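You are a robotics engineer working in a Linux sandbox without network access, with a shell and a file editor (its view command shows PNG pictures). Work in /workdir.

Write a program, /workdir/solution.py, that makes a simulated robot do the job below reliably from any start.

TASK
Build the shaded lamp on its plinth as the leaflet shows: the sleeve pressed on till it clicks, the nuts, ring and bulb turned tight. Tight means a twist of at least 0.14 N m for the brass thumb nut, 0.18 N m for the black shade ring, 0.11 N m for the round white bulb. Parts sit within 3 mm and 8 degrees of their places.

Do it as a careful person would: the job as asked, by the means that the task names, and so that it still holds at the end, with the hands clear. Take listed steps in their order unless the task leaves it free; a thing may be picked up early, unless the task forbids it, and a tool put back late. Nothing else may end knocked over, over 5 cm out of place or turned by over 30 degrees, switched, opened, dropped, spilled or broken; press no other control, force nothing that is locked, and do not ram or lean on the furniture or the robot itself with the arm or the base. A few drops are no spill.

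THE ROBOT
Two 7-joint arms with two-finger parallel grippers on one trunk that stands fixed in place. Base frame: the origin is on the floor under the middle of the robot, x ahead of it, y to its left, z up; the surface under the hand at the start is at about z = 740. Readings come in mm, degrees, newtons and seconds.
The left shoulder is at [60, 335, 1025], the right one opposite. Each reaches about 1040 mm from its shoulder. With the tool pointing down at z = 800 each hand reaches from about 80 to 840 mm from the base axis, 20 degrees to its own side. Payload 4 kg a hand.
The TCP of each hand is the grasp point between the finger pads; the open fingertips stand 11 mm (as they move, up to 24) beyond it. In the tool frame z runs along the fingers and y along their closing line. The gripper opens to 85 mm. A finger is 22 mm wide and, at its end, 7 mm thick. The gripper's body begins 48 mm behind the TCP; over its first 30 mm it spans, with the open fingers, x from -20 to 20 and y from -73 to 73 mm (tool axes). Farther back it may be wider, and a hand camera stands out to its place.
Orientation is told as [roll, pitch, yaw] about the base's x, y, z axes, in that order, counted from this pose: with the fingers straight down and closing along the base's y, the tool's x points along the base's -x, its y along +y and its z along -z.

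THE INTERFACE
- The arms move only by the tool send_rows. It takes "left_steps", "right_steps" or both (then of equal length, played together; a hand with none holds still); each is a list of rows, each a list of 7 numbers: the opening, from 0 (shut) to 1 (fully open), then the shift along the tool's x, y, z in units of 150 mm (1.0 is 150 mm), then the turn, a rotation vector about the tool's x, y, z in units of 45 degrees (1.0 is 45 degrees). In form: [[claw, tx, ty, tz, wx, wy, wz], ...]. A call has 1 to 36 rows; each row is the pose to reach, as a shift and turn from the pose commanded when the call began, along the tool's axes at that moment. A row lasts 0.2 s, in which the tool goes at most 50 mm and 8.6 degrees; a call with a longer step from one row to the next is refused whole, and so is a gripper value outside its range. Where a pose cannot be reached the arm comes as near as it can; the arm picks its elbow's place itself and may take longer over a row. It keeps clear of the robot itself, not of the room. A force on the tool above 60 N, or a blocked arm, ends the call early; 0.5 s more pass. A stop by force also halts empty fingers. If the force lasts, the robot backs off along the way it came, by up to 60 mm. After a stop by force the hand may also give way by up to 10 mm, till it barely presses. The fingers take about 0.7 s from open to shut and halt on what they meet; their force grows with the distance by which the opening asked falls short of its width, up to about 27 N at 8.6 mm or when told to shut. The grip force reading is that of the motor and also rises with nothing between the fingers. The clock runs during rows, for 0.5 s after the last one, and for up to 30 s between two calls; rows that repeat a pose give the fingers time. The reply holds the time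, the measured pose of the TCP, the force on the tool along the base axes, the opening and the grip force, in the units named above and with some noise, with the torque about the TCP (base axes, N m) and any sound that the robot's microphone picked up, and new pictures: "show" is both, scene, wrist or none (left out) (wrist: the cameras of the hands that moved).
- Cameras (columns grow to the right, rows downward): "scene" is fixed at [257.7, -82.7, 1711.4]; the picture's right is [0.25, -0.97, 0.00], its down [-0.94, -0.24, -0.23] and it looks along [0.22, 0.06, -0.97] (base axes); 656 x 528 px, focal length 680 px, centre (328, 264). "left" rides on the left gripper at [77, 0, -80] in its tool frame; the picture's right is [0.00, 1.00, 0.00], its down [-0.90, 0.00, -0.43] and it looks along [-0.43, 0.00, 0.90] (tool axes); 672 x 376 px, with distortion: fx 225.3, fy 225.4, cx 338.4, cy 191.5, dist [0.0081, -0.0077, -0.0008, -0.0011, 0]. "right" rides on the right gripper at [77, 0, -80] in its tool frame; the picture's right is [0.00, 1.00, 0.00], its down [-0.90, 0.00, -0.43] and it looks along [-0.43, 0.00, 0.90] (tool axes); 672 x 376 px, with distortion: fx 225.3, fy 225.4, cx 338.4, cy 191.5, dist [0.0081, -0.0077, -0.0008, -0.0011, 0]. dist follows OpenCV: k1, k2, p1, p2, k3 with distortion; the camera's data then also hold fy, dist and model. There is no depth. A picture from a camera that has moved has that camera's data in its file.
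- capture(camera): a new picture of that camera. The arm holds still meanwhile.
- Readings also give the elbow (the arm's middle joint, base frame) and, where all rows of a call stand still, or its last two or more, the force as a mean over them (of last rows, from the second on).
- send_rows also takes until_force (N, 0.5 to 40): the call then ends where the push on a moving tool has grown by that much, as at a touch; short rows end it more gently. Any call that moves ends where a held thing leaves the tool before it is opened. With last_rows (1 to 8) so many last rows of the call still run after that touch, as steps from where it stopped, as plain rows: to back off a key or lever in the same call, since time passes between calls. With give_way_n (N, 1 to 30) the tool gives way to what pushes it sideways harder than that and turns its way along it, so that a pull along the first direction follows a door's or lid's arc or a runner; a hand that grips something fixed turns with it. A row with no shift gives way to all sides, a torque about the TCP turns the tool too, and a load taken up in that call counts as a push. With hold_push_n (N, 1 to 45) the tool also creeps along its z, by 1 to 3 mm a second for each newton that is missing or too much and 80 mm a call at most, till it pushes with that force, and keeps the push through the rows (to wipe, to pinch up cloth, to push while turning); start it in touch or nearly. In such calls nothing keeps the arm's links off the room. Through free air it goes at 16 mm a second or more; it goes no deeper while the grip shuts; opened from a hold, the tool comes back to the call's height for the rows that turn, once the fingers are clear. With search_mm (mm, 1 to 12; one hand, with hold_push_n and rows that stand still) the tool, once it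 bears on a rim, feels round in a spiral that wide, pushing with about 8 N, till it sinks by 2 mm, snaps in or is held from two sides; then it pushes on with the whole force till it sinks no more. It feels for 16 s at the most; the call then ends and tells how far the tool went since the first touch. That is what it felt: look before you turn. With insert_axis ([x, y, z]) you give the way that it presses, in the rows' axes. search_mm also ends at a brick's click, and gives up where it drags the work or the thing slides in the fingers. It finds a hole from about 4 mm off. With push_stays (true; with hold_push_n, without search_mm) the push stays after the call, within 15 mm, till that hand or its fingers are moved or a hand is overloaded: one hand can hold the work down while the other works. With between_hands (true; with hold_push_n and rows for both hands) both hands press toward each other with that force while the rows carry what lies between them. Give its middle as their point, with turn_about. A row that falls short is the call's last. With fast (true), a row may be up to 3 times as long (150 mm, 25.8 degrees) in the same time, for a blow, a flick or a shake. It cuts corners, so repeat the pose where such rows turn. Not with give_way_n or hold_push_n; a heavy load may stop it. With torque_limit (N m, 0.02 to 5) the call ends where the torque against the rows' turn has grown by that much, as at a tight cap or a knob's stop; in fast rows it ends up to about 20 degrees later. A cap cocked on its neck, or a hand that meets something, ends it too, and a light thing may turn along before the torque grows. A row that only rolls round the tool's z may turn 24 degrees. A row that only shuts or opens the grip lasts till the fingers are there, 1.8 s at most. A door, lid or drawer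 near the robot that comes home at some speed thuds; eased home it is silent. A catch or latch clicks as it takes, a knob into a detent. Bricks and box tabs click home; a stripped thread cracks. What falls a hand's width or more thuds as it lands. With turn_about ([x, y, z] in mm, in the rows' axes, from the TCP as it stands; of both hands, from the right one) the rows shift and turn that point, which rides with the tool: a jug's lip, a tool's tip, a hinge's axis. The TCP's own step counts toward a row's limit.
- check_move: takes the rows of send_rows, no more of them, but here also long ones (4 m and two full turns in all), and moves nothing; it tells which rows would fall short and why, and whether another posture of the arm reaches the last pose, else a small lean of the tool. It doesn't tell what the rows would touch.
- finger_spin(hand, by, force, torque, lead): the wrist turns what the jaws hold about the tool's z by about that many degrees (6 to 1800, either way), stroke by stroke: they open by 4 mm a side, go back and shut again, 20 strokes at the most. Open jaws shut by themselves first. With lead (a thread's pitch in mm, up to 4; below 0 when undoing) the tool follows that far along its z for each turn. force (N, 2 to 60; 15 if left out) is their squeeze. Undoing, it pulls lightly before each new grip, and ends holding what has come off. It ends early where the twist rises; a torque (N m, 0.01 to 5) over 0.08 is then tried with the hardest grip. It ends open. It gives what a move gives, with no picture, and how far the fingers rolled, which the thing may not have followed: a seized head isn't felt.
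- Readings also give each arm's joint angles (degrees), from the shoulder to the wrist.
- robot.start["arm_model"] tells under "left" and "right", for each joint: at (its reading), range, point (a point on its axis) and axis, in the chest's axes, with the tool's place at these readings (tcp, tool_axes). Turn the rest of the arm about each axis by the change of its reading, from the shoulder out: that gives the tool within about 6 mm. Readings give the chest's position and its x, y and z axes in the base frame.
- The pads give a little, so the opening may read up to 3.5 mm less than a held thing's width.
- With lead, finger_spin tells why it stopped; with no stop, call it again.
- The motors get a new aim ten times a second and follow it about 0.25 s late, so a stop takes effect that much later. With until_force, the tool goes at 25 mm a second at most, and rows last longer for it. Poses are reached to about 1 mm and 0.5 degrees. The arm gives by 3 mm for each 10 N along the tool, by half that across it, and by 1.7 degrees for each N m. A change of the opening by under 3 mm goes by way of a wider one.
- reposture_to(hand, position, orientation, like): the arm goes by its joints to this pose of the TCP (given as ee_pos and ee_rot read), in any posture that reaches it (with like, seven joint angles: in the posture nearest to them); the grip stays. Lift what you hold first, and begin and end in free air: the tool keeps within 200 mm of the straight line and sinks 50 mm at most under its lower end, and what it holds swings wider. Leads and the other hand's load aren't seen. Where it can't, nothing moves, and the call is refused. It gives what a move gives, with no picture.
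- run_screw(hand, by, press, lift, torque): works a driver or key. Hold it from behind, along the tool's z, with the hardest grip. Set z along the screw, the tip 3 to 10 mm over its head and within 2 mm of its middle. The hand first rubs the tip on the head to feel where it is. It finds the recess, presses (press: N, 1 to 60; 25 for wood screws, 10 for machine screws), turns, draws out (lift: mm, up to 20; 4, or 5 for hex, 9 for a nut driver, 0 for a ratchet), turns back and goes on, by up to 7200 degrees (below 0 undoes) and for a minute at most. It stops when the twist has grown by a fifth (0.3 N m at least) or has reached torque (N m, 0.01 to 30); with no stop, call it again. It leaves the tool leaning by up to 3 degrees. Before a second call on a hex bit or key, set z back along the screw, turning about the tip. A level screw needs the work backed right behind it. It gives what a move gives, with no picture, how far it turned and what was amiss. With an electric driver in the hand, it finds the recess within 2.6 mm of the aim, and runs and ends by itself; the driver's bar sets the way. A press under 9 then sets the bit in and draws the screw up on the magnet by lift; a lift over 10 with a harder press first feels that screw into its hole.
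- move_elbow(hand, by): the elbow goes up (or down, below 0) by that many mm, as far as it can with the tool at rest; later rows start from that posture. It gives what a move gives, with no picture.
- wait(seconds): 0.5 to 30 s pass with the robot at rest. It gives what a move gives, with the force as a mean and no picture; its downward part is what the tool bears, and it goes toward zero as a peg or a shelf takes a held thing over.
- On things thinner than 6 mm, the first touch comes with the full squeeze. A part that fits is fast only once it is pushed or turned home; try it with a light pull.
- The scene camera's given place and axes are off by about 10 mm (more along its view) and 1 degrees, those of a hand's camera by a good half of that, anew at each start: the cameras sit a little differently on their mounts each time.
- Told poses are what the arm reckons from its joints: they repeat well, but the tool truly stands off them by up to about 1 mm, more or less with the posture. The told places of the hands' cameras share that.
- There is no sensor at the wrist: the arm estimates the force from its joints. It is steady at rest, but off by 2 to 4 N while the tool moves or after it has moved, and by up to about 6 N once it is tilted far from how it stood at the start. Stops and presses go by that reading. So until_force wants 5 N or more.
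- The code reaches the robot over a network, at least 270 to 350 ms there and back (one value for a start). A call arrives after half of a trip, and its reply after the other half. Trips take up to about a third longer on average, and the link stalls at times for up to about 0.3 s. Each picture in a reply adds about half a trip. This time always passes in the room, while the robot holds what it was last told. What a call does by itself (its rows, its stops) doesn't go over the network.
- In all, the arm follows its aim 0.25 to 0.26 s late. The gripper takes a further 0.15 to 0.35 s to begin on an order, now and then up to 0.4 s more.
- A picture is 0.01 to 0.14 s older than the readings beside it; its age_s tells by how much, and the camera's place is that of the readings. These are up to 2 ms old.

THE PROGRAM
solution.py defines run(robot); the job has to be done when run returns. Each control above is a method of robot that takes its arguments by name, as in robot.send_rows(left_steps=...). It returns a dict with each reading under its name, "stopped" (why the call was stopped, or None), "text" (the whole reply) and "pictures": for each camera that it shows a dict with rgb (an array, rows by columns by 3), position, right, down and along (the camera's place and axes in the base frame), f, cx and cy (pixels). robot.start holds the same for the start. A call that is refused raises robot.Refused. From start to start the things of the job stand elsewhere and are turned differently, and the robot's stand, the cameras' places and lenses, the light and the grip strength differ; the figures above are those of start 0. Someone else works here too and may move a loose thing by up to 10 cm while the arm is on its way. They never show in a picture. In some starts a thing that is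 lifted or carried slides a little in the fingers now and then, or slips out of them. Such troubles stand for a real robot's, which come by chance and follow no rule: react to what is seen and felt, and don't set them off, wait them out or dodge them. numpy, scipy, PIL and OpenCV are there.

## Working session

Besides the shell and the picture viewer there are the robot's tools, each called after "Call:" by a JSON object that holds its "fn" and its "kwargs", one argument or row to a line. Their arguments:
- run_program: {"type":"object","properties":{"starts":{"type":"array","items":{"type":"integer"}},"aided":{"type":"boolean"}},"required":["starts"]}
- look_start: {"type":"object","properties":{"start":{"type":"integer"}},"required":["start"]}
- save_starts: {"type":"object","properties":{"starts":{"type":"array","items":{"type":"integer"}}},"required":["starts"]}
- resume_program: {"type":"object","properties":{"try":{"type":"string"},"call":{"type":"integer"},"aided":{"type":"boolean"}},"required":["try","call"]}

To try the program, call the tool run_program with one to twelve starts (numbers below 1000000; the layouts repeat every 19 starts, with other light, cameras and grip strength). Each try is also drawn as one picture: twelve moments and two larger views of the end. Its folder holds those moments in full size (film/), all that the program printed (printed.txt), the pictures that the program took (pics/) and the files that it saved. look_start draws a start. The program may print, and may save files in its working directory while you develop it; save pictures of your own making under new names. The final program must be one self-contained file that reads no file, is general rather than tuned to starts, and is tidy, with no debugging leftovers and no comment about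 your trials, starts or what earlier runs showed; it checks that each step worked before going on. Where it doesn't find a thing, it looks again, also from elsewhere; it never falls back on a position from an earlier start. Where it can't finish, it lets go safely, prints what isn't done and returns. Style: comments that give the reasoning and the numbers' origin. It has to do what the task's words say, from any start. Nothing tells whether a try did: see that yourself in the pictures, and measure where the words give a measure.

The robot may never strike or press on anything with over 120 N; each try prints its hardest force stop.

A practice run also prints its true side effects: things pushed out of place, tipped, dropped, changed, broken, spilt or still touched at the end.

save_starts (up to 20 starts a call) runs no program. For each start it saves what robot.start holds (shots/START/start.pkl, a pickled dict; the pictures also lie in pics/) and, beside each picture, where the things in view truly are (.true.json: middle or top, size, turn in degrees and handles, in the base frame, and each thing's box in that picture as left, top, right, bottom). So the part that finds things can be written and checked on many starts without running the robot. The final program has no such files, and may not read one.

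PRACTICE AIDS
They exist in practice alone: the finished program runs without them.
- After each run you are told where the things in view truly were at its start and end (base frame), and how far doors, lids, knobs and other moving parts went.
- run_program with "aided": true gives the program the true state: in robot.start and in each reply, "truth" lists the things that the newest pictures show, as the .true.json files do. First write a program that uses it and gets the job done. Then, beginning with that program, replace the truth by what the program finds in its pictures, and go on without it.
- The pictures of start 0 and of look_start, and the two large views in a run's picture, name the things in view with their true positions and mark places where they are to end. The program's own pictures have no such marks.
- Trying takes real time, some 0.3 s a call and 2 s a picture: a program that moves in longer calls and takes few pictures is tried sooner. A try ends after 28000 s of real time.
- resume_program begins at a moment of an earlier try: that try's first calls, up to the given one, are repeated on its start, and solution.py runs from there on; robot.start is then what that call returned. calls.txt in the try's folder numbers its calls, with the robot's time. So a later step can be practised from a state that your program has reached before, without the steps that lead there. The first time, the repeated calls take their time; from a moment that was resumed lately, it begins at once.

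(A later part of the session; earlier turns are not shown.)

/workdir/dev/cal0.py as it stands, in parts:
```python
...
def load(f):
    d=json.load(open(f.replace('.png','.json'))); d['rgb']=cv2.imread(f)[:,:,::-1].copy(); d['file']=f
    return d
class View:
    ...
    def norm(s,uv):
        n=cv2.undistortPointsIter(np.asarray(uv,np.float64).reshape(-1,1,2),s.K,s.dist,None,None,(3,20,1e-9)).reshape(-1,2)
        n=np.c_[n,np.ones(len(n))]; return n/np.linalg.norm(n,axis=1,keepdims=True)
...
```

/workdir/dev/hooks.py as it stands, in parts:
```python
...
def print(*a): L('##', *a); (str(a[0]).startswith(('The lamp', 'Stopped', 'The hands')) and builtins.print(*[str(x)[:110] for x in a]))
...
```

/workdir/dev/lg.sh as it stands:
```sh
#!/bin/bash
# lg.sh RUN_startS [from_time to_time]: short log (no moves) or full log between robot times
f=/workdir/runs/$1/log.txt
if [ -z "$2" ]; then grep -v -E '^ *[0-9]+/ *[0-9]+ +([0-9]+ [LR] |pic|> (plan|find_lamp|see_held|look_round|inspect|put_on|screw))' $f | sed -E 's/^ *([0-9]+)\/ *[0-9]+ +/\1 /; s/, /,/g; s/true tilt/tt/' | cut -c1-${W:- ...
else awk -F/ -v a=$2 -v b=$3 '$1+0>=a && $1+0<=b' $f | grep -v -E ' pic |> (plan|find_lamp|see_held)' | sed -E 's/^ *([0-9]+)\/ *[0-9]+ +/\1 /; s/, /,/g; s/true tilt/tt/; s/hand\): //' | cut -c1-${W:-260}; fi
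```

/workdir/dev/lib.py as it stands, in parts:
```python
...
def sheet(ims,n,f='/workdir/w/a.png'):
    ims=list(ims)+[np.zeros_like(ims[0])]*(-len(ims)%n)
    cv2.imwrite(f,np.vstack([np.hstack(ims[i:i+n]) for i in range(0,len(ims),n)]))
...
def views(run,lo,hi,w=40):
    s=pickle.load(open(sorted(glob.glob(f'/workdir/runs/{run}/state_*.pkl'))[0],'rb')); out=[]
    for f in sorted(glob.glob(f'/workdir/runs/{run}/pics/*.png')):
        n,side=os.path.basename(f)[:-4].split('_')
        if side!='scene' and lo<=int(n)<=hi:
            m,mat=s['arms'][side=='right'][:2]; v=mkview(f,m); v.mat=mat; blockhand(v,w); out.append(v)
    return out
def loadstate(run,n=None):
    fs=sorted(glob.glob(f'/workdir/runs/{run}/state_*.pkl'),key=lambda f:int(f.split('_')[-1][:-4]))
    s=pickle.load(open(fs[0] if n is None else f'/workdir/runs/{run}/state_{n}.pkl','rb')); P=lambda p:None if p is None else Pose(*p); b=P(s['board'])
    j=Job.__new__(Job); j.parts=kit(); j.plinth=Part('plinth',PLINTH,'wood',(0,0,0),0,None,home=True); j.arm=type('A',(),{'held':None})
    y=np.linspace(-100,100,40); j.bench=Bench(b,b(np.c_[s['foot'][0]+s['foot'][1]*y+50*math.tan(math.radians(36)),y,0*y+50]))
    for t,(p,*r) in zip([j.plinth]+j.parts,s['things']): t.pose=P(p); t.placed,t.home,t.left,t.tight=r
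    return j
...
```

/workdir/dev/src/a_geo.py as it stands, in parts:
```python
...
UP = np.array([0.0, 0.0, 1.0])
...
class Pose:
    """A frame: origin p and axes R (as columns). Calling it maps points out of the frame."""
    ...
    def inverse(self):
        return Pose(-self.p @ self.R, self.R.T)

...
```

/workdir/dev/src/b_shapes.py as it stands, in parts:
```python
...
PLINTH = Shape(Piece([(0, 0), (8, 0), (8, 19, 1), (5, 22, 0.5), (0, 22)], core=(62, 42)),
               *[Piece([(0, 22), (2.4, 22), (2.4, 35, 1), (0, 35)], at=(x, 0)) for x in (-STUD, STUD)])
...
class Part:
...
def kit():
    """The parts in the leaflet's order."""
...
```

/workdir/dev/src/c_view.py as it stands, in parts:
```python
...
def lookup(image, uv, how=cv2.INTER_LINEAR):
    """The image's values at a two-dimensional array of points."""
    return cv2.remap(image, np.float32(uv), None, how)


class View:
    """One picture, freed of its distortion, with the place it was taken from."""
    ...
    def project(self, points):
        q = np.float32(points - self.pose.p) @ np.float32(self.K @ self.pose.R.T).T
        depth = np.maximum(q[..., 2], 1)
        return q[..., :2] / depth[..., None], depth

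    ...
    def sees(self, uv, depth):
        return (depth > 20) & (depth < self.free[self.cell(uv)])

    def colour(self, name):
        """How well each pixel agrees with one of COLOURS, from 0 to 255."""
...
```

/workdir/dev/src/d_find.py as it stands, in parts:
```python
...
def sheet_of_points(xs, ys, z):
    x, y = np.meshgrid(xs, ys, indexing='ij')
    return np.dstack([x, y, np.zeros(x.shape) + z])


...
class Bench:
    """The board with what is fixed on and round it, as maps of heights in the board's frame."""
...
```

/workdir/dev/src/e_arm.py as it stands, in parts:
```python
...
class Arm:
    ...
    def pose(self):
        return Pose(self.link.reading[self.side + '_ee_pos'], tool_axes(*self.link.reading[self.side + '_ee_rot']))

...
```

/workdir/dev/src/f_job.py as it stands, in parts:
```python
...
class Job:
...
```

```bash
cd /workdir; grep -h -E 'LADDER|< screw' runs/032_start*/log.txt | cut -c1-200; grep -E 'left the tool' runs/031_start*/log.txt | grep -v -E '##| ! ' | cut -c1-190 | head -20
```

```text
 517/ 788  < screw tight True left -0.3
 424/ 707  < screw tight True left -0.3
 398/ 661  < screw tight True left -0.3
 416/ 700 LADDER 0.14 22.5 [36, 5]
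 429/ 732 LADDER 0.2 22.2 [45, 45]
 439/ 758 LADDER 0.26 22.0 [44, 1]
 451/ 790 LADDER 0.32 21.6 [45, 45]
 471/ 831 LADDER 0.4 21.5 [45, 45]
 486/ 862 LADDER spin 0.2 the twist at the wrist rose to the torque asked for
 494/ 883 LADDER spin 0.3 None
 484/ 793  < screw tight True left -0.3
 502/ 825 LADDER 0.14 22.1 [1, 25]
 508/ 844 LADDER 0.2 18.9 [1, 3]
 518/ 870 LADDER 0.26 18.5 [45, 7]
 529/ 897 LADDER 0.32 22.6 [45, 45]
 540/ 926 LADDER 0.4 22.1 [45, 45]
 556/ 958 LADDER spin 0.2 the twist at the wrist rose to the torque asked for
 568/ 986 LADDER spin 0.3 the twist at the wrist rose to the torque asked for
runs/031_start117/log.txt:1198/2038    684 R 5  [526.7, 58.9, 867.0] [-0.1, 0.3, 8.5] F [-0.4, -0.9, -1.0] Tz 0.17 w 56.9 0.1 j [76, 124] row 3 (right hand): the held thing left the tool; cm
runs/031_start117/log.txt:1259/2121    721 R 1  [524.0, 60.9, 841.7] [0.0, 0.3, 29.1] F [-0.4, 0.3, 0.5] Tz 0.0 w 51.6 0.1 j [70, 148] row 1 (right hand): the held thing left the tool; cmd i
runs/031_start121/log.txt: 729/1458    409 L 16  [592.6, 114.0, 826.7] [14.3, -1.2, 10.6] F [-0.9, -0.7, 1.6] Tz -0.06 w 0.0 22.5 j [72, 129] row 7 (left hand): the held thing left the tool;
runs/031_start124/log.txt: 147/ 279    78 L 11  [585.5, -4.5, 834.2] [0.0, -0.2, 119.9] F [-0.6, -2.2, -1.4] Tz 0.02 w 0.0 23.2 j [66, 30] row 11 (left hand): the held thing left the tool; c
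runs/031_start126/log.txt: 104/ 221    48 L 13  [449.9, 199.1, 809.3] [-0.1, 0.0, 85.9] F [0.0, -1.3, 1.3] Tz 0.01 w 0.0 24.1 j [35, 70] row 8 (left hand): the held thing left the tool; cmd 
runs/031_start126/log.txt: 656/1132    348 R 25  [426.5, 107.1, 812.2] [0.0, -0.1, -45.8] F [2.3, 0.1, 0.2] Tz 0.0 w 18.4 0.4 j [61, 60] row 8 (right hand): the held thing left the tool; cmd
runs/031_start128/log.txt:1161/2210    626 L 25  [576.5, 7.2, 811.7] [-0.1, -0.1, -93.1] F [-0.2, -1.5, -0.3] Tz -0.11 w 20.4 3.9 j [63, -105] row 4 (left hand): the held thing left the tool
runs/031_start130/log.txt: 309/ 501    151 L 25  [525.0, -34.9, 813.3] [-0.1, 0.2, -75.1] F [1.1, 0.6, -0.2] Tz -0.05 w 20.3 3.3 j [72, -111] row 4 (left hand): the held thing left the tool;
runs/031_start130/log.txt: 402/ 681    182 L 25  [526.1, -35.1, 809.8] [-0.3, 0.1, 80.9] F [0.8, -3.2, -0.9] Tz -0.02 w 21.8 8.2 j [58, 70] row 20 (left hand): the held thing left the tool; 
runs/031_start130/log.txt: 684/1211    317 L 25  [526.5, 57.3, 810.8] [-0.1, 0.0, -137.5] F [1.3, 0.9, -0.5] Tz -0.14 w 20.3 3.5 j [60, -42] row 9 (left hand): the held thing left the tool; 
runs/031_start130/log.txt:1387/2405    763 L 12  [536.0, -52.4, 873.9] [-48.8, 0.2, 133.5] F [-0.1, -0.3, 0.2] Tz 0.25 w 0.0 32.0 j [68, 5] row 12 (left hand): the held thing left the tool; 
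```

```bash
cd /workdir; for s in 140 143 146; do echo "=== $s"; W=140 dev/lg.sh 032_start$s | awk '/=== mount insert/{m=1} m' | grep -v -E ' off \[|> recover|> straighten|> pick_up|## The .* not on yet|find_lamp|=== mount|check \[' | sed -E 's/posture \[[^]]*\]?//g; s/\([0-9]+,[0-9]+\)//; s/ open [0-9]+//' | head -44 | tail -34; done
```

```text
=== 140
903 < plan right final False lean 50 grasp [15.4,0.0,26.9] picktilt 40  -> [433.2,123.5,755.5] tilt 15 post
920 > set_down
924 < see_held moved [0.0,0.4,2.6] 0.0deg shares [0.73,0.49,0.39,0.73] [430.3,126.0,782.3] tilt 15 | err [0.3,-0.0,-0.7] tt 15
930 < plan right final True lean 0 grasp [0.0,0.0,34.1] picktilt 15  -> [526.2,59.6,779.4] tilt 0 
939 locate insert  [429.5,126.7,762.0] tilt 0 | err [0.5,-0.3,1.0] tt 0 0.6s
939 < plan right final True lean 0 grasp [0.0,0.0,34.1] picktilt 0  -> [526.2,59.6,779.4] tilt 0 
948 DROP insert 6 9
952 ! put_on the held thing left the tool (forced)
959 < plan right final True lean 0 grasp [0.0,0.0,34.1] picktilt 0  -> [526.2,59.6,779.4] tilt 0 
969 locate insert  [480.4,12.6,785.0] tilt 97 | err [67.4,-40.4,24.0] tt 180 0.9s
969 locate bulb  [414.6,-99.9,775.5] tilt 68 | err [3.6,0.1,4.5] tt 79 0.6s
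969 < plan right final False lean 60 grasp [17.4,0.0,24.1] picktilt 37  -> [432.3,122.7,755.5] tilt 15 post
992 locate insert  [467.7,27.2,787.6] tilt 31 | err [54.7,-25.8,26.6] tt 180 0.9s
992 < plan right final True lean 0 grasp [0.0,0.0,34.1] picktilt 31  -> [526.2,59.6,779.4] tilt 0 posture 
1002 locate insert  NONE 0.9s
1002 locate insert  [413.0,52.8,759.8] tilt 178 | err [-0.0,-0.2,-1.2] tt 180 0.6s
1002 < plan right final False lean 140 grasp [-8.1,0.0,-8.1] picktilt 38  -> [408.3,55.4,769.2] tilt 100 p
1014 locate insert  [413.5,53.3,760.0] tilt 180 | err [0.5,0.3,-1.0] tt 180 0.7s
1014 < plan right final False lean 130 grasp [11.8,0.0,-6.3] picktilt 50  -> [423.6,55.2,768.2] tilt 100 po
1030 locate insert  [415.1,53.4,761.2] tilt 179 | err [2.1,0.4,0.2] tt 180 1.0s
1030 ! pick_up the insert looks different from each side
1039 < plan right final False lean 140 grasp [8.1,0.0,-8.1] picktilt 41  -> [420.3,52.0,769.2] tilt 100 pos
1055 locate insert  [414.3,53.9,760.5] tilt 179 | err [1.3,0.9,-0.5] tt 180 0.8s
1055 locate bulb  NONE 0.3s
1070 < plan right final False lean 140 grasp [8.1,0.0,-8.1] picktilt 41  -> [420.3,52.0,769.2] tilt 100 pos
1080 locate insert  [414.3,53.8,760.6] tilt 178 | err [1.3,0.8,-0.4] tt 180 0.9s
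1095 < plan right final False lean 140 grasp [8.1,0.0,-8.1] picktilt 42  -> [420.3,52.0,769.2] tilt 100 pos
1103 locate insert  [414.5,54.0,760.4] tilt 178 | err [1.5,1.0,-0.6] tt 180 0.8s
1117 < plan right final False lean 140 grasp [8.1,0.0,-8.1] picktilt 42  -> [420.3,52.0,769.2] tilt 100 pos
1126 locate insert  [414.3,53.6,760.5] tilt 179 | err [1.3,0.6,-0.5] tt 180 0.8s
1140 < plan right final False lean 140 grasp [8.1,0.0,-8.1] picktilt 41  -> [420.3,52.0,769.2] tilt 100 pos
1149 locate insert  [414.4,53.9,760.6] tilt 178 | err [1.4,0.9,-0.4] tt 180 0.8s
1149 ! pick_up the insert looks different from each side
1160 < plan right final False lean 140 grasp [8.1,0.0,-8.1] picktilt 42  -> [420.3,52.0,769.2] tilt 100 pos
=== 143
605 < plan left final True lean 0 grasp [0.0,0.0,34.1] picktilt 0  -> [611.6,61.5,780.6] tilt 0 
613 DROP insert 8 10
618 ! put_on the held thing left the tool (forced)
627 < plan left final True lean 0 grasp [0.0,0.0,34.1] picktilt 0  -> [611.6,61.5,780.6] tilt 0 
636 locate insert  [558.6,27.6,780.4] tilt 66 | err [37.6,6.6,19.4] tt 180 0.7s
636 < plan left final False lean 40 grasp [-16.0,0.0,26.8] picktilt 26  -> [519.5,153.4,752.1] tilt 0 pos
650 locate insert  [575.4,24.0,787.9] tilt 89 | err [54.4,3.0,26.9] tt 180 0.8s
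650 < plan left final False lean 40 grasp [12.9,0.0,29.4] picktilt 49  -> [519.5,153.4,752.1] tilt 0 postu
669 locate insert  [568.3,20.1,778.4] tilt 22 | err [47.3,-0.9,17.4] tt 180 0.8s
669 < plan left final True lean 0 grasp [0.0,0.0,34.1] picktilt 22  -> [611.6,61.5,780.6] tilt 0 posture 
679 locate insert  [576.2,21.2,787.5] tilt 92 | err [55.2,0.2,26.5] tt 180 1.1s
679 < plan left final False lean 40 grasp [12.9,0.0,29.4] picktilt 52  -> [519.5,153.4,752.1] tilt 0 postu
696 locate insert  [565.6,3.9,764.9] tilt 20 | err [44.6,-17.1,3.9] tt 180 0.8s
696 ! pick_up the insert looks different from each side
705 < plan left final True lean 0 grasp [-4.0,0.0,34.1] picktilt 20  -> [611.6,61.5,780.6] tilt 0 posture
713 locate insert  [569.5,23.9,786.6] tilt 100 | err [48.5,2.9,25.6] tt 180 0.9s
713 < plan left final False lean 50 grasp [15.4,0.0,26.9] picktilt 51  -> [520.1,155.6,755.6] tilt 15 post
733 locate insert  [552.7,20.0,764.8] tilt 20 | err [31.7,-1.0,3.8] tt 180 0.8s
733 < plan left final True lean 0 grasp [-4.0,0.0,34.1] picktilt 20  -> [611.6,61.5,780.6] tilt 0 posture
743 locate insert  [521.1,23.0,760.6] tilt 179 | err [0.1,2.0,-0.4] tt 180 0.6s
743 < plan None
757 locate insert  [521.3,23.3,760.8] tilt 177 | err [0.3,2.3,-0.2] tt 180 0.6s
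757 < plan None
757 ! pick_up neither hand can get at the insert
768 < plan None
780 locate insert  [521.4,23.3,760.6] tilt 178 | err [0.4,2.3,-0.4] tt 180 0.6s
780 < plan None
780 ! pick_up neither hand can get at the insert
790 < plan None
802 locate insert  [521.4,23.4,761.0] tilt 179 | err [0.4,2.4,0.0] tt 180 1.1s
802 < plan None
802 ! pick_up neither hand can get at the insert
813 < plan None
825 locate insert  [521.5,23.1,761.0] tilt 178 | err [0.5,2.1,0.0] tt 180 0.6s
=== 146
797 locate insert  [430.4,55.8,760.7] tilt 179 | err [0.4,-1.2,-0.3] tt 180 0.6s
797 < plan left final False lean 140 grasp [8.1,0.0,-8.1] picktilt 40  -> [479.8,-53.7,769.2] tilt 100 post
809 locate insert  [430.1,55.3,761.1] tilt 179 | err [0.1,-1.7,0.1] tt 180 0.7s
809 < plan left final False lean 140 grasp [8.1,0.0,-8.1] picktilt 41  -> [479.8,-53.7,769.2] tilt 100 post
822 > set_down
829 < see_held moved [-0.0,-0.6,2.6] 0.0deg shares [0.65,0.51,0.29,0.6] [475.2,-63.2,785.5] tilt 100 | err [1.2,-3.2,-0.5] tt 99
835 < plan left final False lean 70 grasp [17.5,0.0,24.6] picktilt 30  -> [476.4,-59.3,755.5] tilt 15 post
853 locate insert  [473.5,-58.2,766.5] tilt 92 | err [0.5,-2.2,0.5] tt 90 0.6s
853 < plan left final False lean 60 grasp [17.4,0.0,24.1] picktilt 32  -> [476.4,-59.3,755.5] tilt 15 post
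870 > set_down
873 < see_held moved [-0.1,-1.9,-0.3] 0.0deg shares [0.64,0.55,0.4,0.63] [476.9,-62.4,784.8] tilt 15 | err [1.9,-2.4,2.8] tt 12
880 < plan left final True lean 0 grasp [0.0,0.0,34.1] picktilt 15  -> [525.4,55.9,780.5] tilt 0 
889 locate insert  [475.9,-63.3,762.5] tilt 0 | err [0.9,-3.3,1.5] tt 0 0.6s
889 < plan left final True lean 0 grasp [0.0,0.0,34.1] picktilt 0  -> [525.4,55.9,780.5] tilt 0 
897 DROP insert 9 10
902 ! put_on the held thing left the tool (forced)
909 < plan left final True lean 0 grasp [0.0,0.0,34.1] picktilt 0  -> [525.4,55.9,780.5] tilt 0 
919 locate insert  [463.7,44.0,774.6] tilt 72 | err [76.7,-15.0,13.6] tt 180 0.7s
919 < plan left final False lean 30 grasp [17.0,0.0,27.4] picktilt 42  -> [415.7,88.9,752.0] tilt 0 postur
935 locate insert  NONE 0.8s
935 locate insert  [387.0,58.2,763.0] tilt 0 | err [0.0,-0.8,2.0] tt 180 0.8s
935 < plan left final True lean 0 grasp [8.0,0.0,36.1] picktilt 0  -> [525.4,55.9,780.5] tilt 0 
947 locate insert  [388.4,56.9,761.1] tilt 179 | err [1.4,-2.1,0.1] tt 180 0.7s
947 < plan left final False lean 150 grasp [-7.6,0.0,-7.2] picktilt 31  -> [415.7,88.9,772.2] tilt 180 pos
959 locate insert  [389.2,57.4,760.8] tilt 179 | err [2.2,-1.6,-0.2] tt 180 0.8s
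959 < plan None
973 locate insert  [388.4,56.9,761.2] tilt 178 | err [1.4,-2.1,0.2] tt 180 0.8s
973 ! pick_up the insert looks different from each side
983 < plan None
996 locate insert  [388.2,56.6,760.4] tilt 178 | err [1.2,-2.4,-0.6] tt 180 0.8s
996 < plan None
996 ! pick_up neither hand can get at the insert
1007 < plan None
1020 locate insert  [388.3,56.6,760.5] tilt 178 | err [1.3,-2.4,-0.5] tt 180 0.6s
```

```bash
cd /workdir; grep -n -E 'DROP|=== mount' runs/032_start147/log.txt | tail -22 | cut -c1-100; W=190 dev/lg.sh 032_start147 | awk '/=== mount sleeve/{m=1} m' | head -24; ls runs/032_start147 runs/032_start147/film | head -60
```

```text
77: 107/ 169 === mount holder at call 51
184: 207/ 344 === mount thumb nut at call 123
202: 224/ 364 DROP thumb nut 5 8
211: 236/ 377 === mount thumb nut at call 139
247: 278/ 425 === mount thumb nut at call 163
428: 578/1000 === mount thumb nut at call 306
446: 595/1020 DROP thumb nut 4 7
455: 608/1035 === mount thumb nut at call 322
522: 665/1128 === mount insert at call 365
540: 681/1148 DROP insert 8 9
549: 694/1164 === mount insert at call 381
624: 788/1290 DROP insert 8 9
633: 798/1303 === mount insert at call 439
742: 940/1502 === mount sleeve at call 511
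761: 958/1522 DROP sleeve 9 12
770: 972/1541 === mount sleeve at call 527
862:1103/1694 === mount sleeve at call 599
939:1214/1820 === mount sleeve at call 661
1017:1328/1952 === mount sleeve at call 723
1095:1440/2081 === mount sleeve at call 785
1172:1550/2203 === mount sleeve at call 847
1250:1666/2332 === mount sleeve at call 909
940 === mount sleeve at call 511
940 > pick_up sleeve
940 < plan right final True lean 0 grasp [0.0,0.0,46.0] open 57 picktilt 0 posture [39.6,61.1,605.2] -> [574.5,-39.3,788.2] tilt 0 posture [42.5,64.2,605.0]
948 off [0.4,0.4,-1.6]
950 locate sleeve (10,10) [468.3,104.6,771.8] tilt 0 | err [0.3,0.6,-0.2] tt 0 0.8s
950 < plan right final True lean 0 grasp [0.0,0.0,46.0] open 57 picktilt 0 posture [39.7,61.0,605.5] -> [574.5,-39.3,788.2] tilt 0 posture [42.5,64.2,605.0]
958 DROP sleeve 9 12
963 ! put_on the held thing left the tool (forced)
963 ## The sleeve is not on yet: the held thing left the tool (forced).
963 > recover
963 > straighten
972 === mount sleeve at call 527
972 > pick_up sleeve
972 < plan right final True lean 0 grasp [0.0,0.0,46.0] open 57 picktilt 0 posture [95.7,61.0,556.7] -> [574.5,-39.3,788.2] tilt 0 posture [102.5,64.2,605.0]
980 locate sleeve (10,10) NONE 0.9s
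980 locate sleeve (87,87) NONE 0.6s
992 off [-0.6,1.3,-0.8]
1002 locate sleeve (120,192) NONE 1.8s
1021 off [0.3,0.2,-1.6]
1032 locate sleeve (120,192) NONE 2.2s
1044 off [0.1,1.3,0.8]
1057 locate sleeve (120,192) NONE 2.1s
1087 locate sleeve (120,192) NONE 2.4s
1087 ! pick_up the sleeve is not to be seen
runs/032_start147:
calls.txt
film
film.png
find_131.pkl
find_147.pkl
find_154.pkl
find_171.pkl
find_178.pkl
find_314.pkl
find_330.pkl
find_337.pkl
find_373.pkl
find_389.pkl
find_413.pkl
find_431.pkl
find_447.pkl
find_456.pkl
find_473.pkl
find_490.pkl
find_535.pkl
find_59.pkl
log.txt
pics
printed.txt
solution.py
state_123.pkl
state_139.pkl
state_163.pkl
state_306.pkl
state_322.pkl
state_34.pkl
state_365.pkl
state_381.pkl
state_439.pkl
state_51.pkl
state_511.pkl
state_527.pkl
state_599.pkl
state_661.pkl
state_723.pkl
state_785.pkl
state_847.pkl
state_909.pkl

runs/032_start147/film:
00_0s.png
01_50s.png
02_107s.png
03_174s.png
04_278s.png
05_438s.png
06_608s.png
07_846s.png
08_1044s.png
09_1292s.png
10_1519s.png
11_1786s.png
```

```bash
cd /workdir; for s in 144 145 150; do echo "=== $s"; W=150 dev/lg.sh 032_start$s | awk '/DROP/{m=1} m' | grep -v -E ' off \[|> recover|> straighten|> pick_up|## The .* not on yet|find_lamp|=== mount|check \[' | sed -E 's/posture \[[^]]*\]?//g; s/\([0-9]+,[0-9]+\)//; s/ open [0-9]+//' | head -12; done; grep -E '^ *(81|8[2-9]|9[01])/' runs/032_start140/log.txt | cut -c1-220
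```

```text
=== 144
114 DROP holder 13 15
120 ! put_on the held thing left the tool (forced)
128 < plan left final True lean 0 grasp [0.0,0.0,23.8] picktilt 0  -> [424.5,109.9,774.1] tilt 0 
137 locate holder  [502.1,123.4,769.3] tilt 0 | err [0.1,-4.6,10.3] tt 38 2.1s
137 < plan left final False lean 30 grasp [15.1,0.0,37.9] picktilt 30  -> [379.0,254.7,752.1] tilt 0 
148 locate holder  NONE 2.3s
148 locate holder  NONE 1.3s
172 locate holder  NONE 1.8s
202 locate holder  NONE 2.9s
231 locate holder  [501.3,125.0,762.2] tilt 15 | err [-0.7,-3.0,3.2] tt 38 3.1s
231 < plan None
242 locate holder  [501.8,127.5,761.9] tilt 20 | err [-0.2,-0.5,2.9] tt 38 1.4s
=== 145
94 DROP holder 10 13
100 ! put_on the held thing left the tool (forced)
107 < plan left final True lean 0 grasp [0.0,0.0,23.8] picktilt 0  -> [425.8,60.3,774.7] tilt 0 
116 locate holder  NONE 1.2s
116 locate holder  NONE 1.3s
140 locate holder  NONE 3.5s
166 locate holder  NONE 3.0s
193 locate holder  NONE 2.9s
220 locate holder  NONE 3.9s
220 ! pick_up the holder is not to be seen
259 locate holder  NONE 1.4s
286 locate holder  NONE 2.9s
=== 150
97 DROP holder 10 12
103 ! put_on the held thing left the tool (forced)
112 < plan right final True lean 0 grasp [0.0,0.0,23.8] picktilt 0  -> [425.6,-40.1,775.2] tilt 0 
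123 locate holder  [503.5,-16.5,763.9] tilt 12 | err [1.5,0.5,4.9] tt 38 1.4s
123 < plan right final False lean 20 grasp [20.7,0.0,34.7] picktilt 23  -> [360.7,94.5,752.0] tilt 0 
134 locate holder  [503.6,-12.1,769.0] tilt 0 | err [1.6,4.9,10.0] tt 38 1.5s
134 < plan right final False lean 30 grasp [15.1,0.0,37.9] picktilt 30  -> [360.7,94.5,752.0] tilt 0 
149 ! pick_up the fingers closed to 0.0 mm on the holder
158 < plan right final False lean 30 grasp [15.1,0.0,37.9] picktilt 30  -> [360.7,94.5,752.0] tilt 0 
169 locate holder  NONE 1.3s
169 locate holder  NONE 1.3s
196 locate holder  NONE 2.3s
  81/ 137    41 R 2  [483.4, 170.5, 831.6] [-0.2, 0.1, -179.4] F [0.4, 1.0, 0.1] Tz -0.13 w 52.5 0.1 j [70, -48]  
  81/ 139    pic right
  81/ 141   locate holder (10, 10) [512.8, 171.6, 759.2] tilt 0 | err [-0.2, 0.6, 0.2] true tilt 0 2.2s
  81/ 141  > plan holder
  81/ 143  < plan right final True lean 0 grasp [30.0, 0.0, 23.8] open 62 picktilt 0 posture [-63.2, 68.1, 662.6] -> [525.9, 59.8, 774.4] tilt 0 posture [32.7, 59.9, 597.3]
  85/ 144    44 R 1  [483.7, 170.7, 831.2] [0.0, 0.0, -179.4] F [0.9, 0.7, 0.0] Tz -0.04 w 62.4 0.0 j [71, -48]  
  86/ 146    45 R 1  [482.8, 172.0, 831.3] [0.0, 0.0, -179.9] F [0.9, 0.5, 0.4] Tz -0.06 w 62.4 0.0 j [71, -49]  
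  90/ 150    46 R 14 f9 [482.5, 173.2, 780.3] [0.0, 0.0, -179.9] F [0.7, 3.0, 0.9] Tz 0.05 w 62.0 0.1 j [65, -49] row 14 (right hand): TOUCH; cmd now lies on the row's line, as far along as the tool got 
  91/ 152    47 R 3  [482.6, 171.7, 831.0] [0.0, 0.0, -179.9] F [0.2, 1.3, 0.4] Tz 0.12 w 62.4 0.1 j [71, -49]  
  91/ 152  ! pick_up the fingers met something on the way to the holder
  91/ 152 ## The holder is not on yet: the fingers met something on the way to the holder.
  91/ 152  > recover
```

```bash
cd /workdir; ls runs/032_start140/pics | head -32 | tr '\n' ' '; cat > w/q1.py <<'E'
exec(open('/workdir/dev/lib.py').read())
fs=sorted(glob.glob('/workdir/runs/032_start140/pics/*_right.png'))
print(fs[8:16])
ims=[cv2.imread(f)[::-1,::-1] for f in fs[9:13]]
sheet(ims,2)
E
python w/q1.py; grep -E '^ *(15[0-9]|21[6-9]|22[0-5])/' runs/032_start140/log.txt | cut -c1-200
```

```text
000_left.json 000_left.png 000_right.json 000_right.png 000_scene.json 000_scene.png 002_left.json 002_left.png 005_right.json 005_right.png 009_left.json 009_left.png 011_left.json 011_left.png 014_left.json 014_left.png 016_left.json 016_left.png 018_left.json 018_left.png 021_left.json 021_left.png 024_left.json 024_left.png 028_right.json 028_right.png 031_right.json 031_right.png 033_right.json 033_right.png 035_right.json 035_right.png ['/workdir/runs/032_start140/pics/043_right.png', '/workdir/runs/032_start140/pics/048_right.png', '/workdir/runs/032_start140/pics/051_right.png', '/workdir/runs/032_start140/pics/053_right.png', '/workdir/runs/032_start140/pics/068_right.png', '/workdir/runs/032_start140/pics/071_right.png', '/workdir/runs/032_start140/pics/073_right.png', '/workdir/runs/032_start140/pics/077_right.png']
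 152/ 220    83 R 1  [483.0, 171.3, 831.9] [-0.1, 0.0, -179.8] F [0.7, 0.0, -0.3] Tz -0.12 w 62.4 0.0 j [71, -48]  
 156/ 225    84 R 14 f9 [482.1, 173.2, 780.5] [-0.1, 0.0, -179.8] F [1.2, 2.2, 0.4] Tz -0.08 w 62.0 0.1 j [65, -48] row 14 (right hand): TOUCH; cmd now lies on the row's line, as far along as the tool
 157/ 227    85 R 3  [483.2, 170.9, 832.0] [-0.1, 0.0, -179.9] F [0.8, 1.6, -1.1] Tz -0.05 w 62.4 0.0 j [71, -48]  
 157/ 227  ! pick_up the fingers met something on the way to the holder
 157/ 227 ## The holder is not on yet: the fingers met something on the way to the holder.
 157/ 227  > recover
 158/ 228    86 R 1  [483.2, 171.2, 831.7] [-0.1, 0.0, -179.9] F [0.4, 1.7, -0.7] Tz -0.07 w 62.4 0.0 j [71, -48]  
 158/ 228  > straighten
 216/ 295    118 R 2  [483.8, 171.2, 830.1] [-0.1, 0.0, -179.8] F [1.0, 1.0, 0.4] Tz -0.01 w 62.4 0.0 j [71, -48]  
 216/ 297    pic right
 216/ 299   locate holder (10, 10) [512.8, 171.3, 759.0] tilt 0 | err [-0.2, 0.3, 0.0] true tilt 0 1.7s
 216/ 299  > plan holder
 216/ 301  < plan right final True lean 0 grasp [30.0, 0.0, 23.8] open 62 picktilt 0 posture [-63.1, 68.0, 662.4] -> [525.9, 59.8, 774.4] tilt 0 posture [32.7, 59.9, 597.3]
 219/ 302    121 R 1  [482.6, 171.6, 830.0] [-0.1, 0.0, -179.8] F [0.8, 0.5, -0.6] Tz 0.0 w 62.4 0.0 j [71, -48]  
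 223/ 306    122 R 14 f9 [482.6, 173.8, 776.5] [-0.1, 0.0, -179.8] F [0.5, 1.8, 3.6] Tz 0.19 w 62.0 0.0 j [65, -48]  
 223/ 306       off [-0.2, 2.6, 0.7]
 225/ 309    123 R 1  [483.4, 171.8, 774.9] [0.0, -0.1, -179.8] F [1.4, 0.1, 1.0] Tz -0.07 w 43.9 24.3 j [65, -48]  
 225/ 309  > put_on holder
 225/ 309 DROP holder 9 12
```

View /workdir/w/a.png

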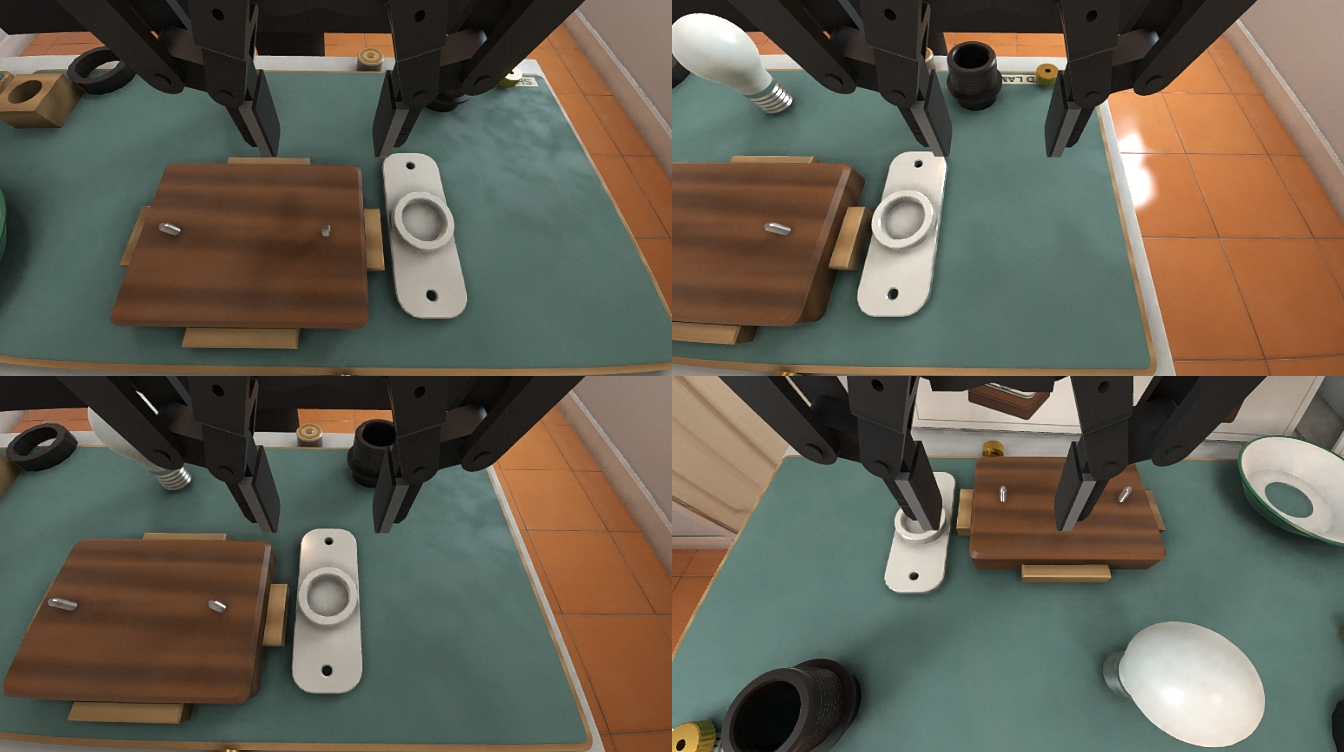

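```bash
cd /workdir
cat >> dev/lib.py <<'E'
def loadfind(f):
    d=pickle.load(open(f,'rb')); s=d['state']; P=lambda p:None if p is None else Pose(*p); b=P(s['board'])
    j=Job.__new__(Job); j.parts=kit(); j.plinth=Part('plinth',PLINTH,'wood',(0,0,0),0,None,home=True); j.arm=type('A',(),{'held':None})
    y=np.linspace(-100,100,40); j.bench=Bench(b,b(np.c_[s['foot'][0]+s['foot'][1]*y+50*math.tan(math.radians(36)),y,0*y+50]))
    for t,(p,*r) in zip([j.plinth]+j.parts,s['things']): t.pose=P(p); t.placed,t.home,t.left,t.tight=r
    V=[]
    for x in d['views']:
        v=View.__new__(View); v.__dict__.update(x); v.rgb=cv2.imdecode(x['rgb'],1); v.pose=Pose(*x['pose']); v.maps={}; V.append(v)
    return j,j.parts[d['part']],V,d['truth']
KEY={'plinth': 'lamp plinth', 'holder': 'porcelain', 'thumb nut': 'thumb nut', 'insert': 'contact insert', 'sleeve': 'sleeve', 'shade': 'enamel', 'shade ring': 'shade ring', 'bulb': 'white bulb'}
def err(part,pose,T):
    T=[t for t in T if KEY[part.name] in t['name']]
    if pose is None or not T: return None
    c=pose(part.shape.height/2*UP); t=min(T,key=lambda t:np.linalg.norm(c-t['centre']))
    return np.linalg.norm(c-t['centre']),pose.tilt,t['tilt']
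E
ls runs/032*/find_*.pkl | wc -l; python - <<'E'
exec(open('/workdir/dev/lib.py').read())
j,p,V,T=loadfind('/workdir/runs/032_start143/'+sorted(os.listdir('/workdir/runs/032_start143'))[5])
print(p.name,[t for t in T if 'insert' in t['name'] or 'porcel' in t['name']])
# sheet of false-positive cases
ims=[]
for run,lo,hi in (('143',340,420),('140',500,560),('146',480,540)):
    fs=sorted(glob.glob(f'/workdir/runs/032_start{run}/find_*.pkl'),key=lambda f:int(f.split('_')[-1][:-4]))
    for f in fs:
        j,p,V,T=loadfind(f)
        t=[t for t in T if 'insert' in t['name']]
        if p.name=='insert' and t and t[0]['tilt']>170:
            print(f); ims+=[V[0].rgb[::-1,::-1,::-1], np.dstack([V[0].colour('beige')[::-1,::-1]]*2+[V[0].colour('wood')[::-1,::-1]])]; break
sheet(ims,2)
E
```

```text
152
thumb nut [{'name': 'porcelain lamp holder', 'centre': [612.0, 61.0, 781.0], 'size': [116.0, 44.0, 14.0], 'yaw': -45.0, 'tilt': 0, 'foot_top_z': [774.0, 788.0]}, {'name': 'contact insert', 'centre': [392.0, 89.0, 761.0], 'size': [28.0, 28.0, 18.0], 'yaw': -118.0, 'tilt': 0, 'foot_top_z': [752.0, 770.0]}]
/workdir/runs/032_start143/find_343.pkl
/workdir/runs/032_start140/find_607.pkl
/workdir/runs/032_start146/find_388.pkl
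```

View /workdir/w/a.png

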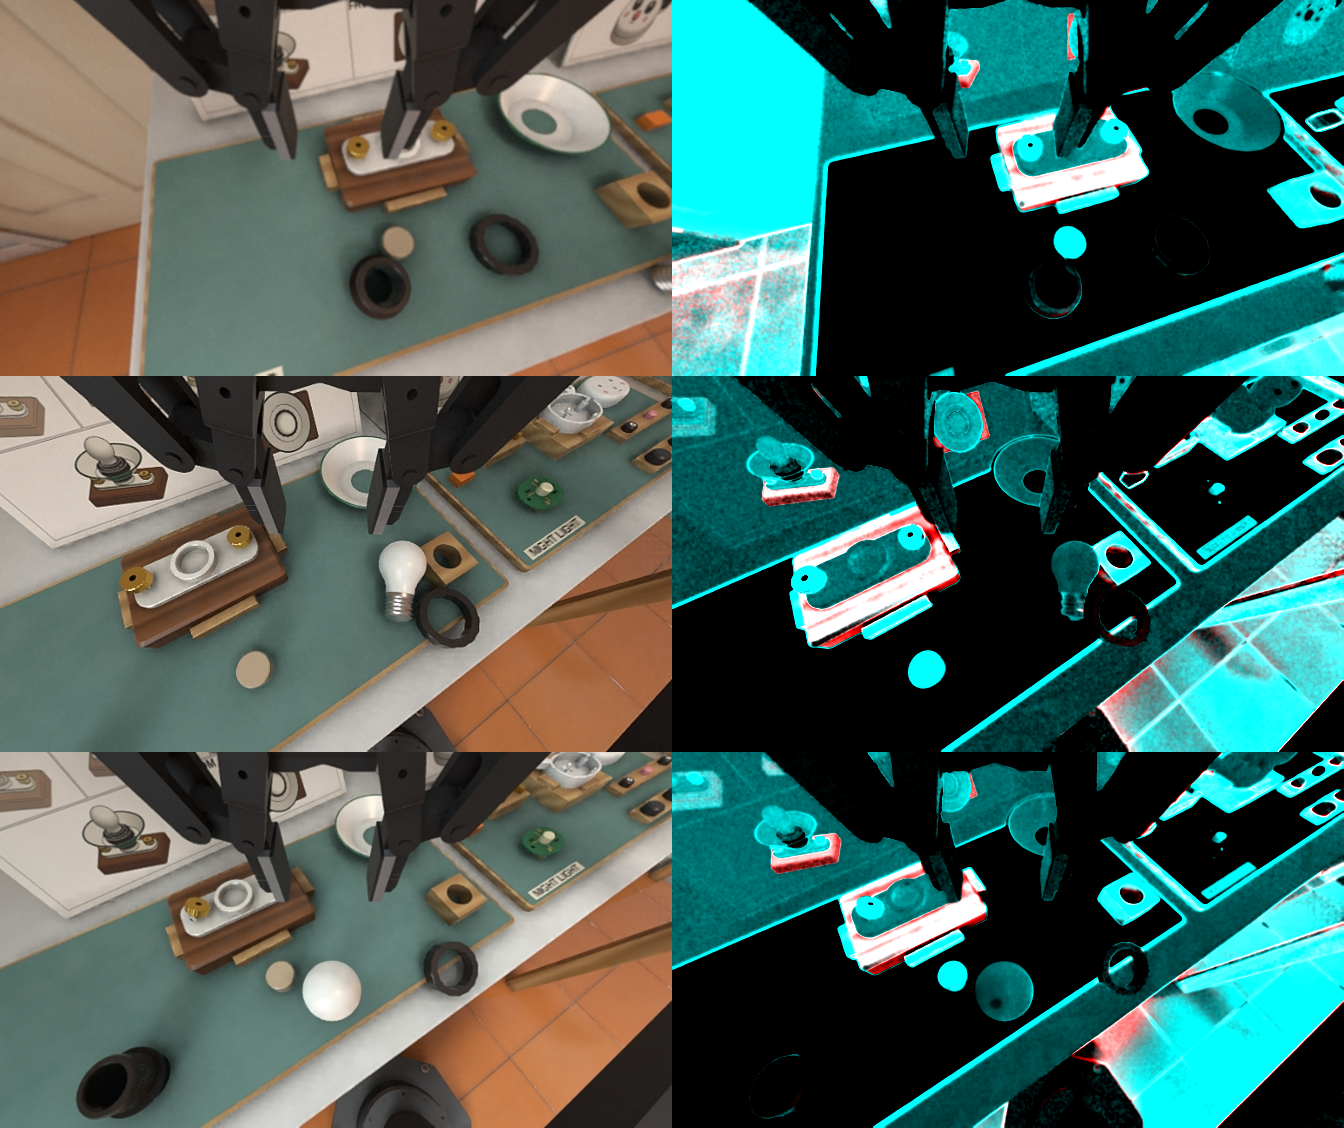

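```bash
cd /workdir; cat > w/q2.py <<'E'
exec(open('/workdir/dev/lib.py').read())
def vals(v,pts):
    uv,d=v.project(pts); ok=v.sees(uv,d)&(d<330)
    r,g,b=np.moveaxis(np.log((cv2.GaussianBlur(np.float32(v.rgb),None,0.8)+6)/(v.mat+6)),2,0)
    return lookup(np.float32(np.dstack([r-g,g-b-0.55*(r-g),(r+g+b)/3])),uv[None])[0][ok]
for run in sorted(glob.glob('runs/031_start*')+glob.glob('runs/032_start*')):
    run=run[5:]; j=loadstate(run); V=views(run,5,45,85)
    out=[]
    p=j.parts[3]
    if p.pose is None: continue
    top=p.pose(np.array([[11*np.cos(a),11*np.sin(a),16.5] for a in np.arange(0,6.28,.4)]))
    A=np.vstack([vals(v,top) for v in V])
    S=[]
    for v in V:
        e=p.pose.inverse()(v.pose.p); a0=np.arctan2(e[1],e[0])
        if np.hypot(*e[:2])>0.6*e[2]: S.append(vals(v,p.pose(np.array([[14*np.cos(a),14*np.sin(a),8] for a in a0+np.arange(-.6,.6,.2)]))))
    S=np.vstack(S) if S else A
    W=np.vstack([vals(v,j.plinth.pose(sheet_of_points(np.arange(-60,60,8),np.arange(-40,40,4),22).reshape(-1,3))) for v in V])
    f=lambda X:' '.join('%.2f..%.2f'%tuple(np.percentile(X[:,k],[10,90])) for k in range(3))
    print(run[-3:],'top',f(A),'| side',f(S),'| plinth',f(W))
E
python w/q2.py
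```

```text
114 top 0.34..0.42 0.01..0.14 -0.15..0.13 | side 0.21..0.29 -0.00..0.02 -0.57..-0.37 | plinth 0.51..0.60 -0.06..0.02 -0.51..-0.23
116 top 0.34..0.41 0.03..0.19 -0.09..0.21 | side 0.20..0.33 -0.02..0.02 -0.52..-0.34 | plinth 0.53..0.59 -0.08..0.00 -0.53..-0.26
117 top 0.27..0.46 0.07..0.23 -0.09..0.62 | side 0.21..0.26 -0.01..0.02 -0.70..-0.58 | plinth 0.54..0.61 -0.07..0.01 -0.52..-0.26
118 top 0.34..0.43 0.05..0.25 -0.10..0.20 | side 0.20..0.30 -0.04..-0.01 -0.47..-0.14 | plinth 0.50..0.57 -0.09..-0.02 -0.47..-0.22
121 top 0.21..0.43 -0.10..0.20 0.10..0.79 | side 0.30..0.43 -0.09..0.04 -0.77..-0.27 | plinth 0.53..0.59 -0.09..-0.01 -0.50..-0.26
122 top 0.23..0.42 -0.13..0.08 0.16..0.58 | side 0.30..0.33 -0.05..-0.03 -0.12..0.04 | plinth 0.52..0.60 -0.08..-0.00 -0.52..-0.25
124 top 0.17..0.37 -0.10..0.15 0.09..0.74 | side 0.16..0.29 -0.01..0.07 -0.59..-0.45 | plinth 0.49..0.58 -0.07..0.02 -0.52..-0.20
126 top 0.28..0.45 0.10..0.19 0.02..0.45 | side 0.18..0.27 -0.03..0.03 -0.54..-0.24 | plinth 0.51..0.60 -0.08..0.00 -0.52..-0.26
128 top 0.35..0.43 0.05..0.24 -0.20..0.15 | side 0.23..0.30 -0.03..0.01 -0.59..0.06 | plinth 0.52..0.58 -0.06..0.01 -0.47..-0.23
130 top 0.31..0.39 0.01..0.18 -0.01..0.38 | side 0.21..0.28 -0.01..0.01 -0.57..-0.47 | plinth 0.54..0.60 -0.06..0.01 -0.53..-0.25
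137 top 0.33..0.42 0.06..0.26 -0.13..0.19 | side 0.20..0.28 -0.04..0.02 -0.47..-0.16 | plinth 0.49..0.57 -0.08..-0.00 -0.49..-0.22
138 top 0.25..0.43 -0.02..0.19 0.24..0.67 | side 0.26..0.38 -0.08..-0.04 -0.74..-0.28 | plinth 0.52..0.58 -0.07..0.01 -0.49..-0.25
140 top 0.24..0.46 -0.00..0.15 0.17..0.67 | side 0.32..0.43 -0.11..0.06 -0.85..-0.25 | plinth 0.55..0.61 -0.08..-0.00 -0.50..-0.24
141 top 0.26..0.41 -0.11..0.08 0.13..0.65 | side 0.30..0.34 -0.06..-0.03 -0.03..0.08 | plinth 0.53..0.61 -0.08..0.00 -0.50..-0.22
143 top 0.17..0.38 -0.10..0.15 0.11..0.72 | side 0.17..0.24 -0.00..0.06 -0.59..-0.35 | plinth 0.50..0.58 -0.07..0.01 -0.50..-0.24
144 top 0.32..0.41 -0.00..0.18 0.02..0.23 | side 0.24..0.30 -0.05..0.01 -0.52..0.00 | plinth 0.51..0.58 -0.08..-0.01 -0.51..-0.26
145 top 0.28..0.42 0.07..0.24 0.00..0.40 | side 0.17..0.23 -0.01..0.03 -0.55..-0.30 | plinth 0.51..0.57 -0.07..0.00 -0.54..-0.26
146 top 0.26..0.46 0.02..0.19 0.03..0.63 | side 0.17..0.25 -0.00..0.02 -0.57..-0.41 | plinth 0.54..0.61 -0.08..0.00 -0.51..-0.23
147 top 0.33..0.43 0.03..0.22 -0.14..0.16 | side 0.21..0.30 -0.05..0.01 -0.60..0.12 | plinth 0.50..0.58 -0.07..0.00 -0.46..-0.20
150 top 0.35..0.48 -0.02..0.15 -0.23..0.04 | side 0.27..0.33 -0.04..0.00 -0.64..-0.29 | plinth 0.55..0.63 -0.08..-0.00 -0.57..-0.32
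```

```bash
cd /workdir; cat dev/sub.py dev/t6.py dev/t7.py; cat dev/replay.py | head -50
```

```text
def sub(p,*pairs):
    p='/workdir/dev/src/'+p if '/' not in p else p
    s=open(p).read()
    for a,b in pairs:
        assert s.count(a)==1,(p,a,s.count(a))
        s=s.replace(a,b)
    open(p,'w').write(s)
exec(open('/workdir/dev/replay.py').read())
def loadjob(st):
    job=Job(Fake(rundir(st))); s=pickle.load(open(f'/workdir/w/survey{st}.pkl','rb')); b=Pose(*s['board'])
    y=np.linspace(-100,100,40); job.bench=Bench(b,b(np.c_[s['foot'][0]+s['foot'][1]*y+50*math.tan(math.radians(36)),y,0*y+50]))
    for t,(n,p) in zip([job.plinth]+job.parts,s['things']): t.pose=None if p is None else Pose(*p)
    for a in job.arms:
        a.link.reading[a.side+'_ee_pos']=a.rest.p; a.link.reading[a.side+'_ee_rot']=[0,0,70*a.out]
    return job
def desc(p):
    return f"{p.arm.side[0]} {'F' if p.final else 'mat'} lean{angle(p.grasp.axis,-UP):.0f} pt{angle((p.start@p.grasp).axis,-UP):.0f} o{p.opening:.0f} s{p.arm.strain(p.start@p.grasp):.0f}/{p.arm.strain(p.goal@p.hold):.0f}"+('' if p.final else f' gt{p.goal.tilt:.0f}')
if __name__=='__main__':
  for st in map(int,sys.argv[1:]):
    job=loadjob(st); out=[]; t0=time.time()
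    for part in job.parts:
        if part.pose is None: out.append(part.name+' UNKNOWN')
        else:
          s=f'{part.name}({part.pose.tilt:.0f}):'
          for k in range(4):
            for final in (False,) if part.shape is NUT and part.pose.tilt>12 else (True,False):
                o=job.options(part,final,1.5)
                if o: break
            if not o: s+=' NONE'; break
            p=o[0]; job.arm=p.arm; s+=' '+desc(p)+f' n{len(o)};'
            if p.final: break
            part.pose=p.goal if p.goal.tilt>20 else Pose([*p.goal.p[:2],752],job.bench.board.R)
          if not (k==0 and o and p.final and angle(p.grasp.axis,-UP)<1 and len(o)>5): out.append(s)
        part.pose=job.seat(part); part.home=True
    print(st,st%19,'plinth',job.plinth.pose.p[:2].round(),'%.0fs'%(time.time()-t0),*['\n    '+x for x in out],flush=True)
# t7.py RUNDIR...: replay surveys of later runs
exec(open('/workdir/dev/replay.py').read())
for d in sys.argv[1:]:
    st=int(d.split('start')[1]); job=replay(st,'/workdir/runs/'+d); T,B=truth(st); t=time.time()
    try: job.survey()
    except Trouble as e: print(st,e)
    print(d,[s for e,s in (vs(p,p.pose,T) for p in [job.plinth]+job.parts) if e>2.6],'%.0fs'%(time.time()-t),flush=True)
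exec(open('/workdir/dev/lib.py').read())
def rundir(st): return sorted(glob.glob(f'/workdir/runs/01[567]_start{st}'))[-1]
class Fake:
    Refused=KeyError
    def __init__(s,d):
        s.start={'pictures':{k:loadpic(f'{d}/pics/000_{k}.png') for k in('left','right')},'time':0}
        for k in('left','right'):
            t=View(s.start['pictures'][k]).told@CAM.inverse()
            s.start.update({k+'_ee_pos':t.p,k+'_ee_rot':Rotation.from_matrix(t.R@TOOL_DOWN).as_euler('xyz',degrees=True),k+'_grip_width':85})
def replay(st,d=None):
    d=d or rundir(st); job=Job(Fake(d))
    files={k:sorted(glob.glob(f'{d}/pics/*_{k}.png'))[1:] for k in('left','right')}
    job.allviews=[]
    def nxt(arm):
        v=mkview(files[arm.side].pop(0),arm.mount); blockhand(v); v.mat=arm.mat; v.side=arm.side; job.allviews.append(v); return v
    old=Arm.view
    for arm in job.arms:
        arm.unwind=lambda x=0:None
        arm.view=lambda picture=None,arm=arm: old(arm,picture) if picture else nxt(arm)
    used=set()
    def look_round(arm,askew=0):
        if arm in used: return []
        used.add(arm); return [nxt(arm) for _ in range(min(NV,len(files[arm.side])))]
    job.look_round=look_round
    return job
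NV=7
KEY={'plinth':'lamp plinth','holder':'porcelain','thumb nut':'thumb nut','insert':'contact insert','sleeve':'sleeve','shade':'enamel','shade ring':'shade ring','bulb':'white bulb'}
def vs(part,pose,T):
    if pose is None: return 99,'NONE'
    c=pose(part.shape.height/2*UP); t=min([t for t in T if KEY[part.name] in t['name']],key=lambda t:np.linalg.norm(c-t['centre']))
    e=c-t['centre']; dt=abs(pose.tilt-t['tilt'])
    return max(np.linalg.norm(e),dt/3),f"{part.name} err {e.round(1)} tilt {pose.tilt:.0f}/{t['tilt']}"
```

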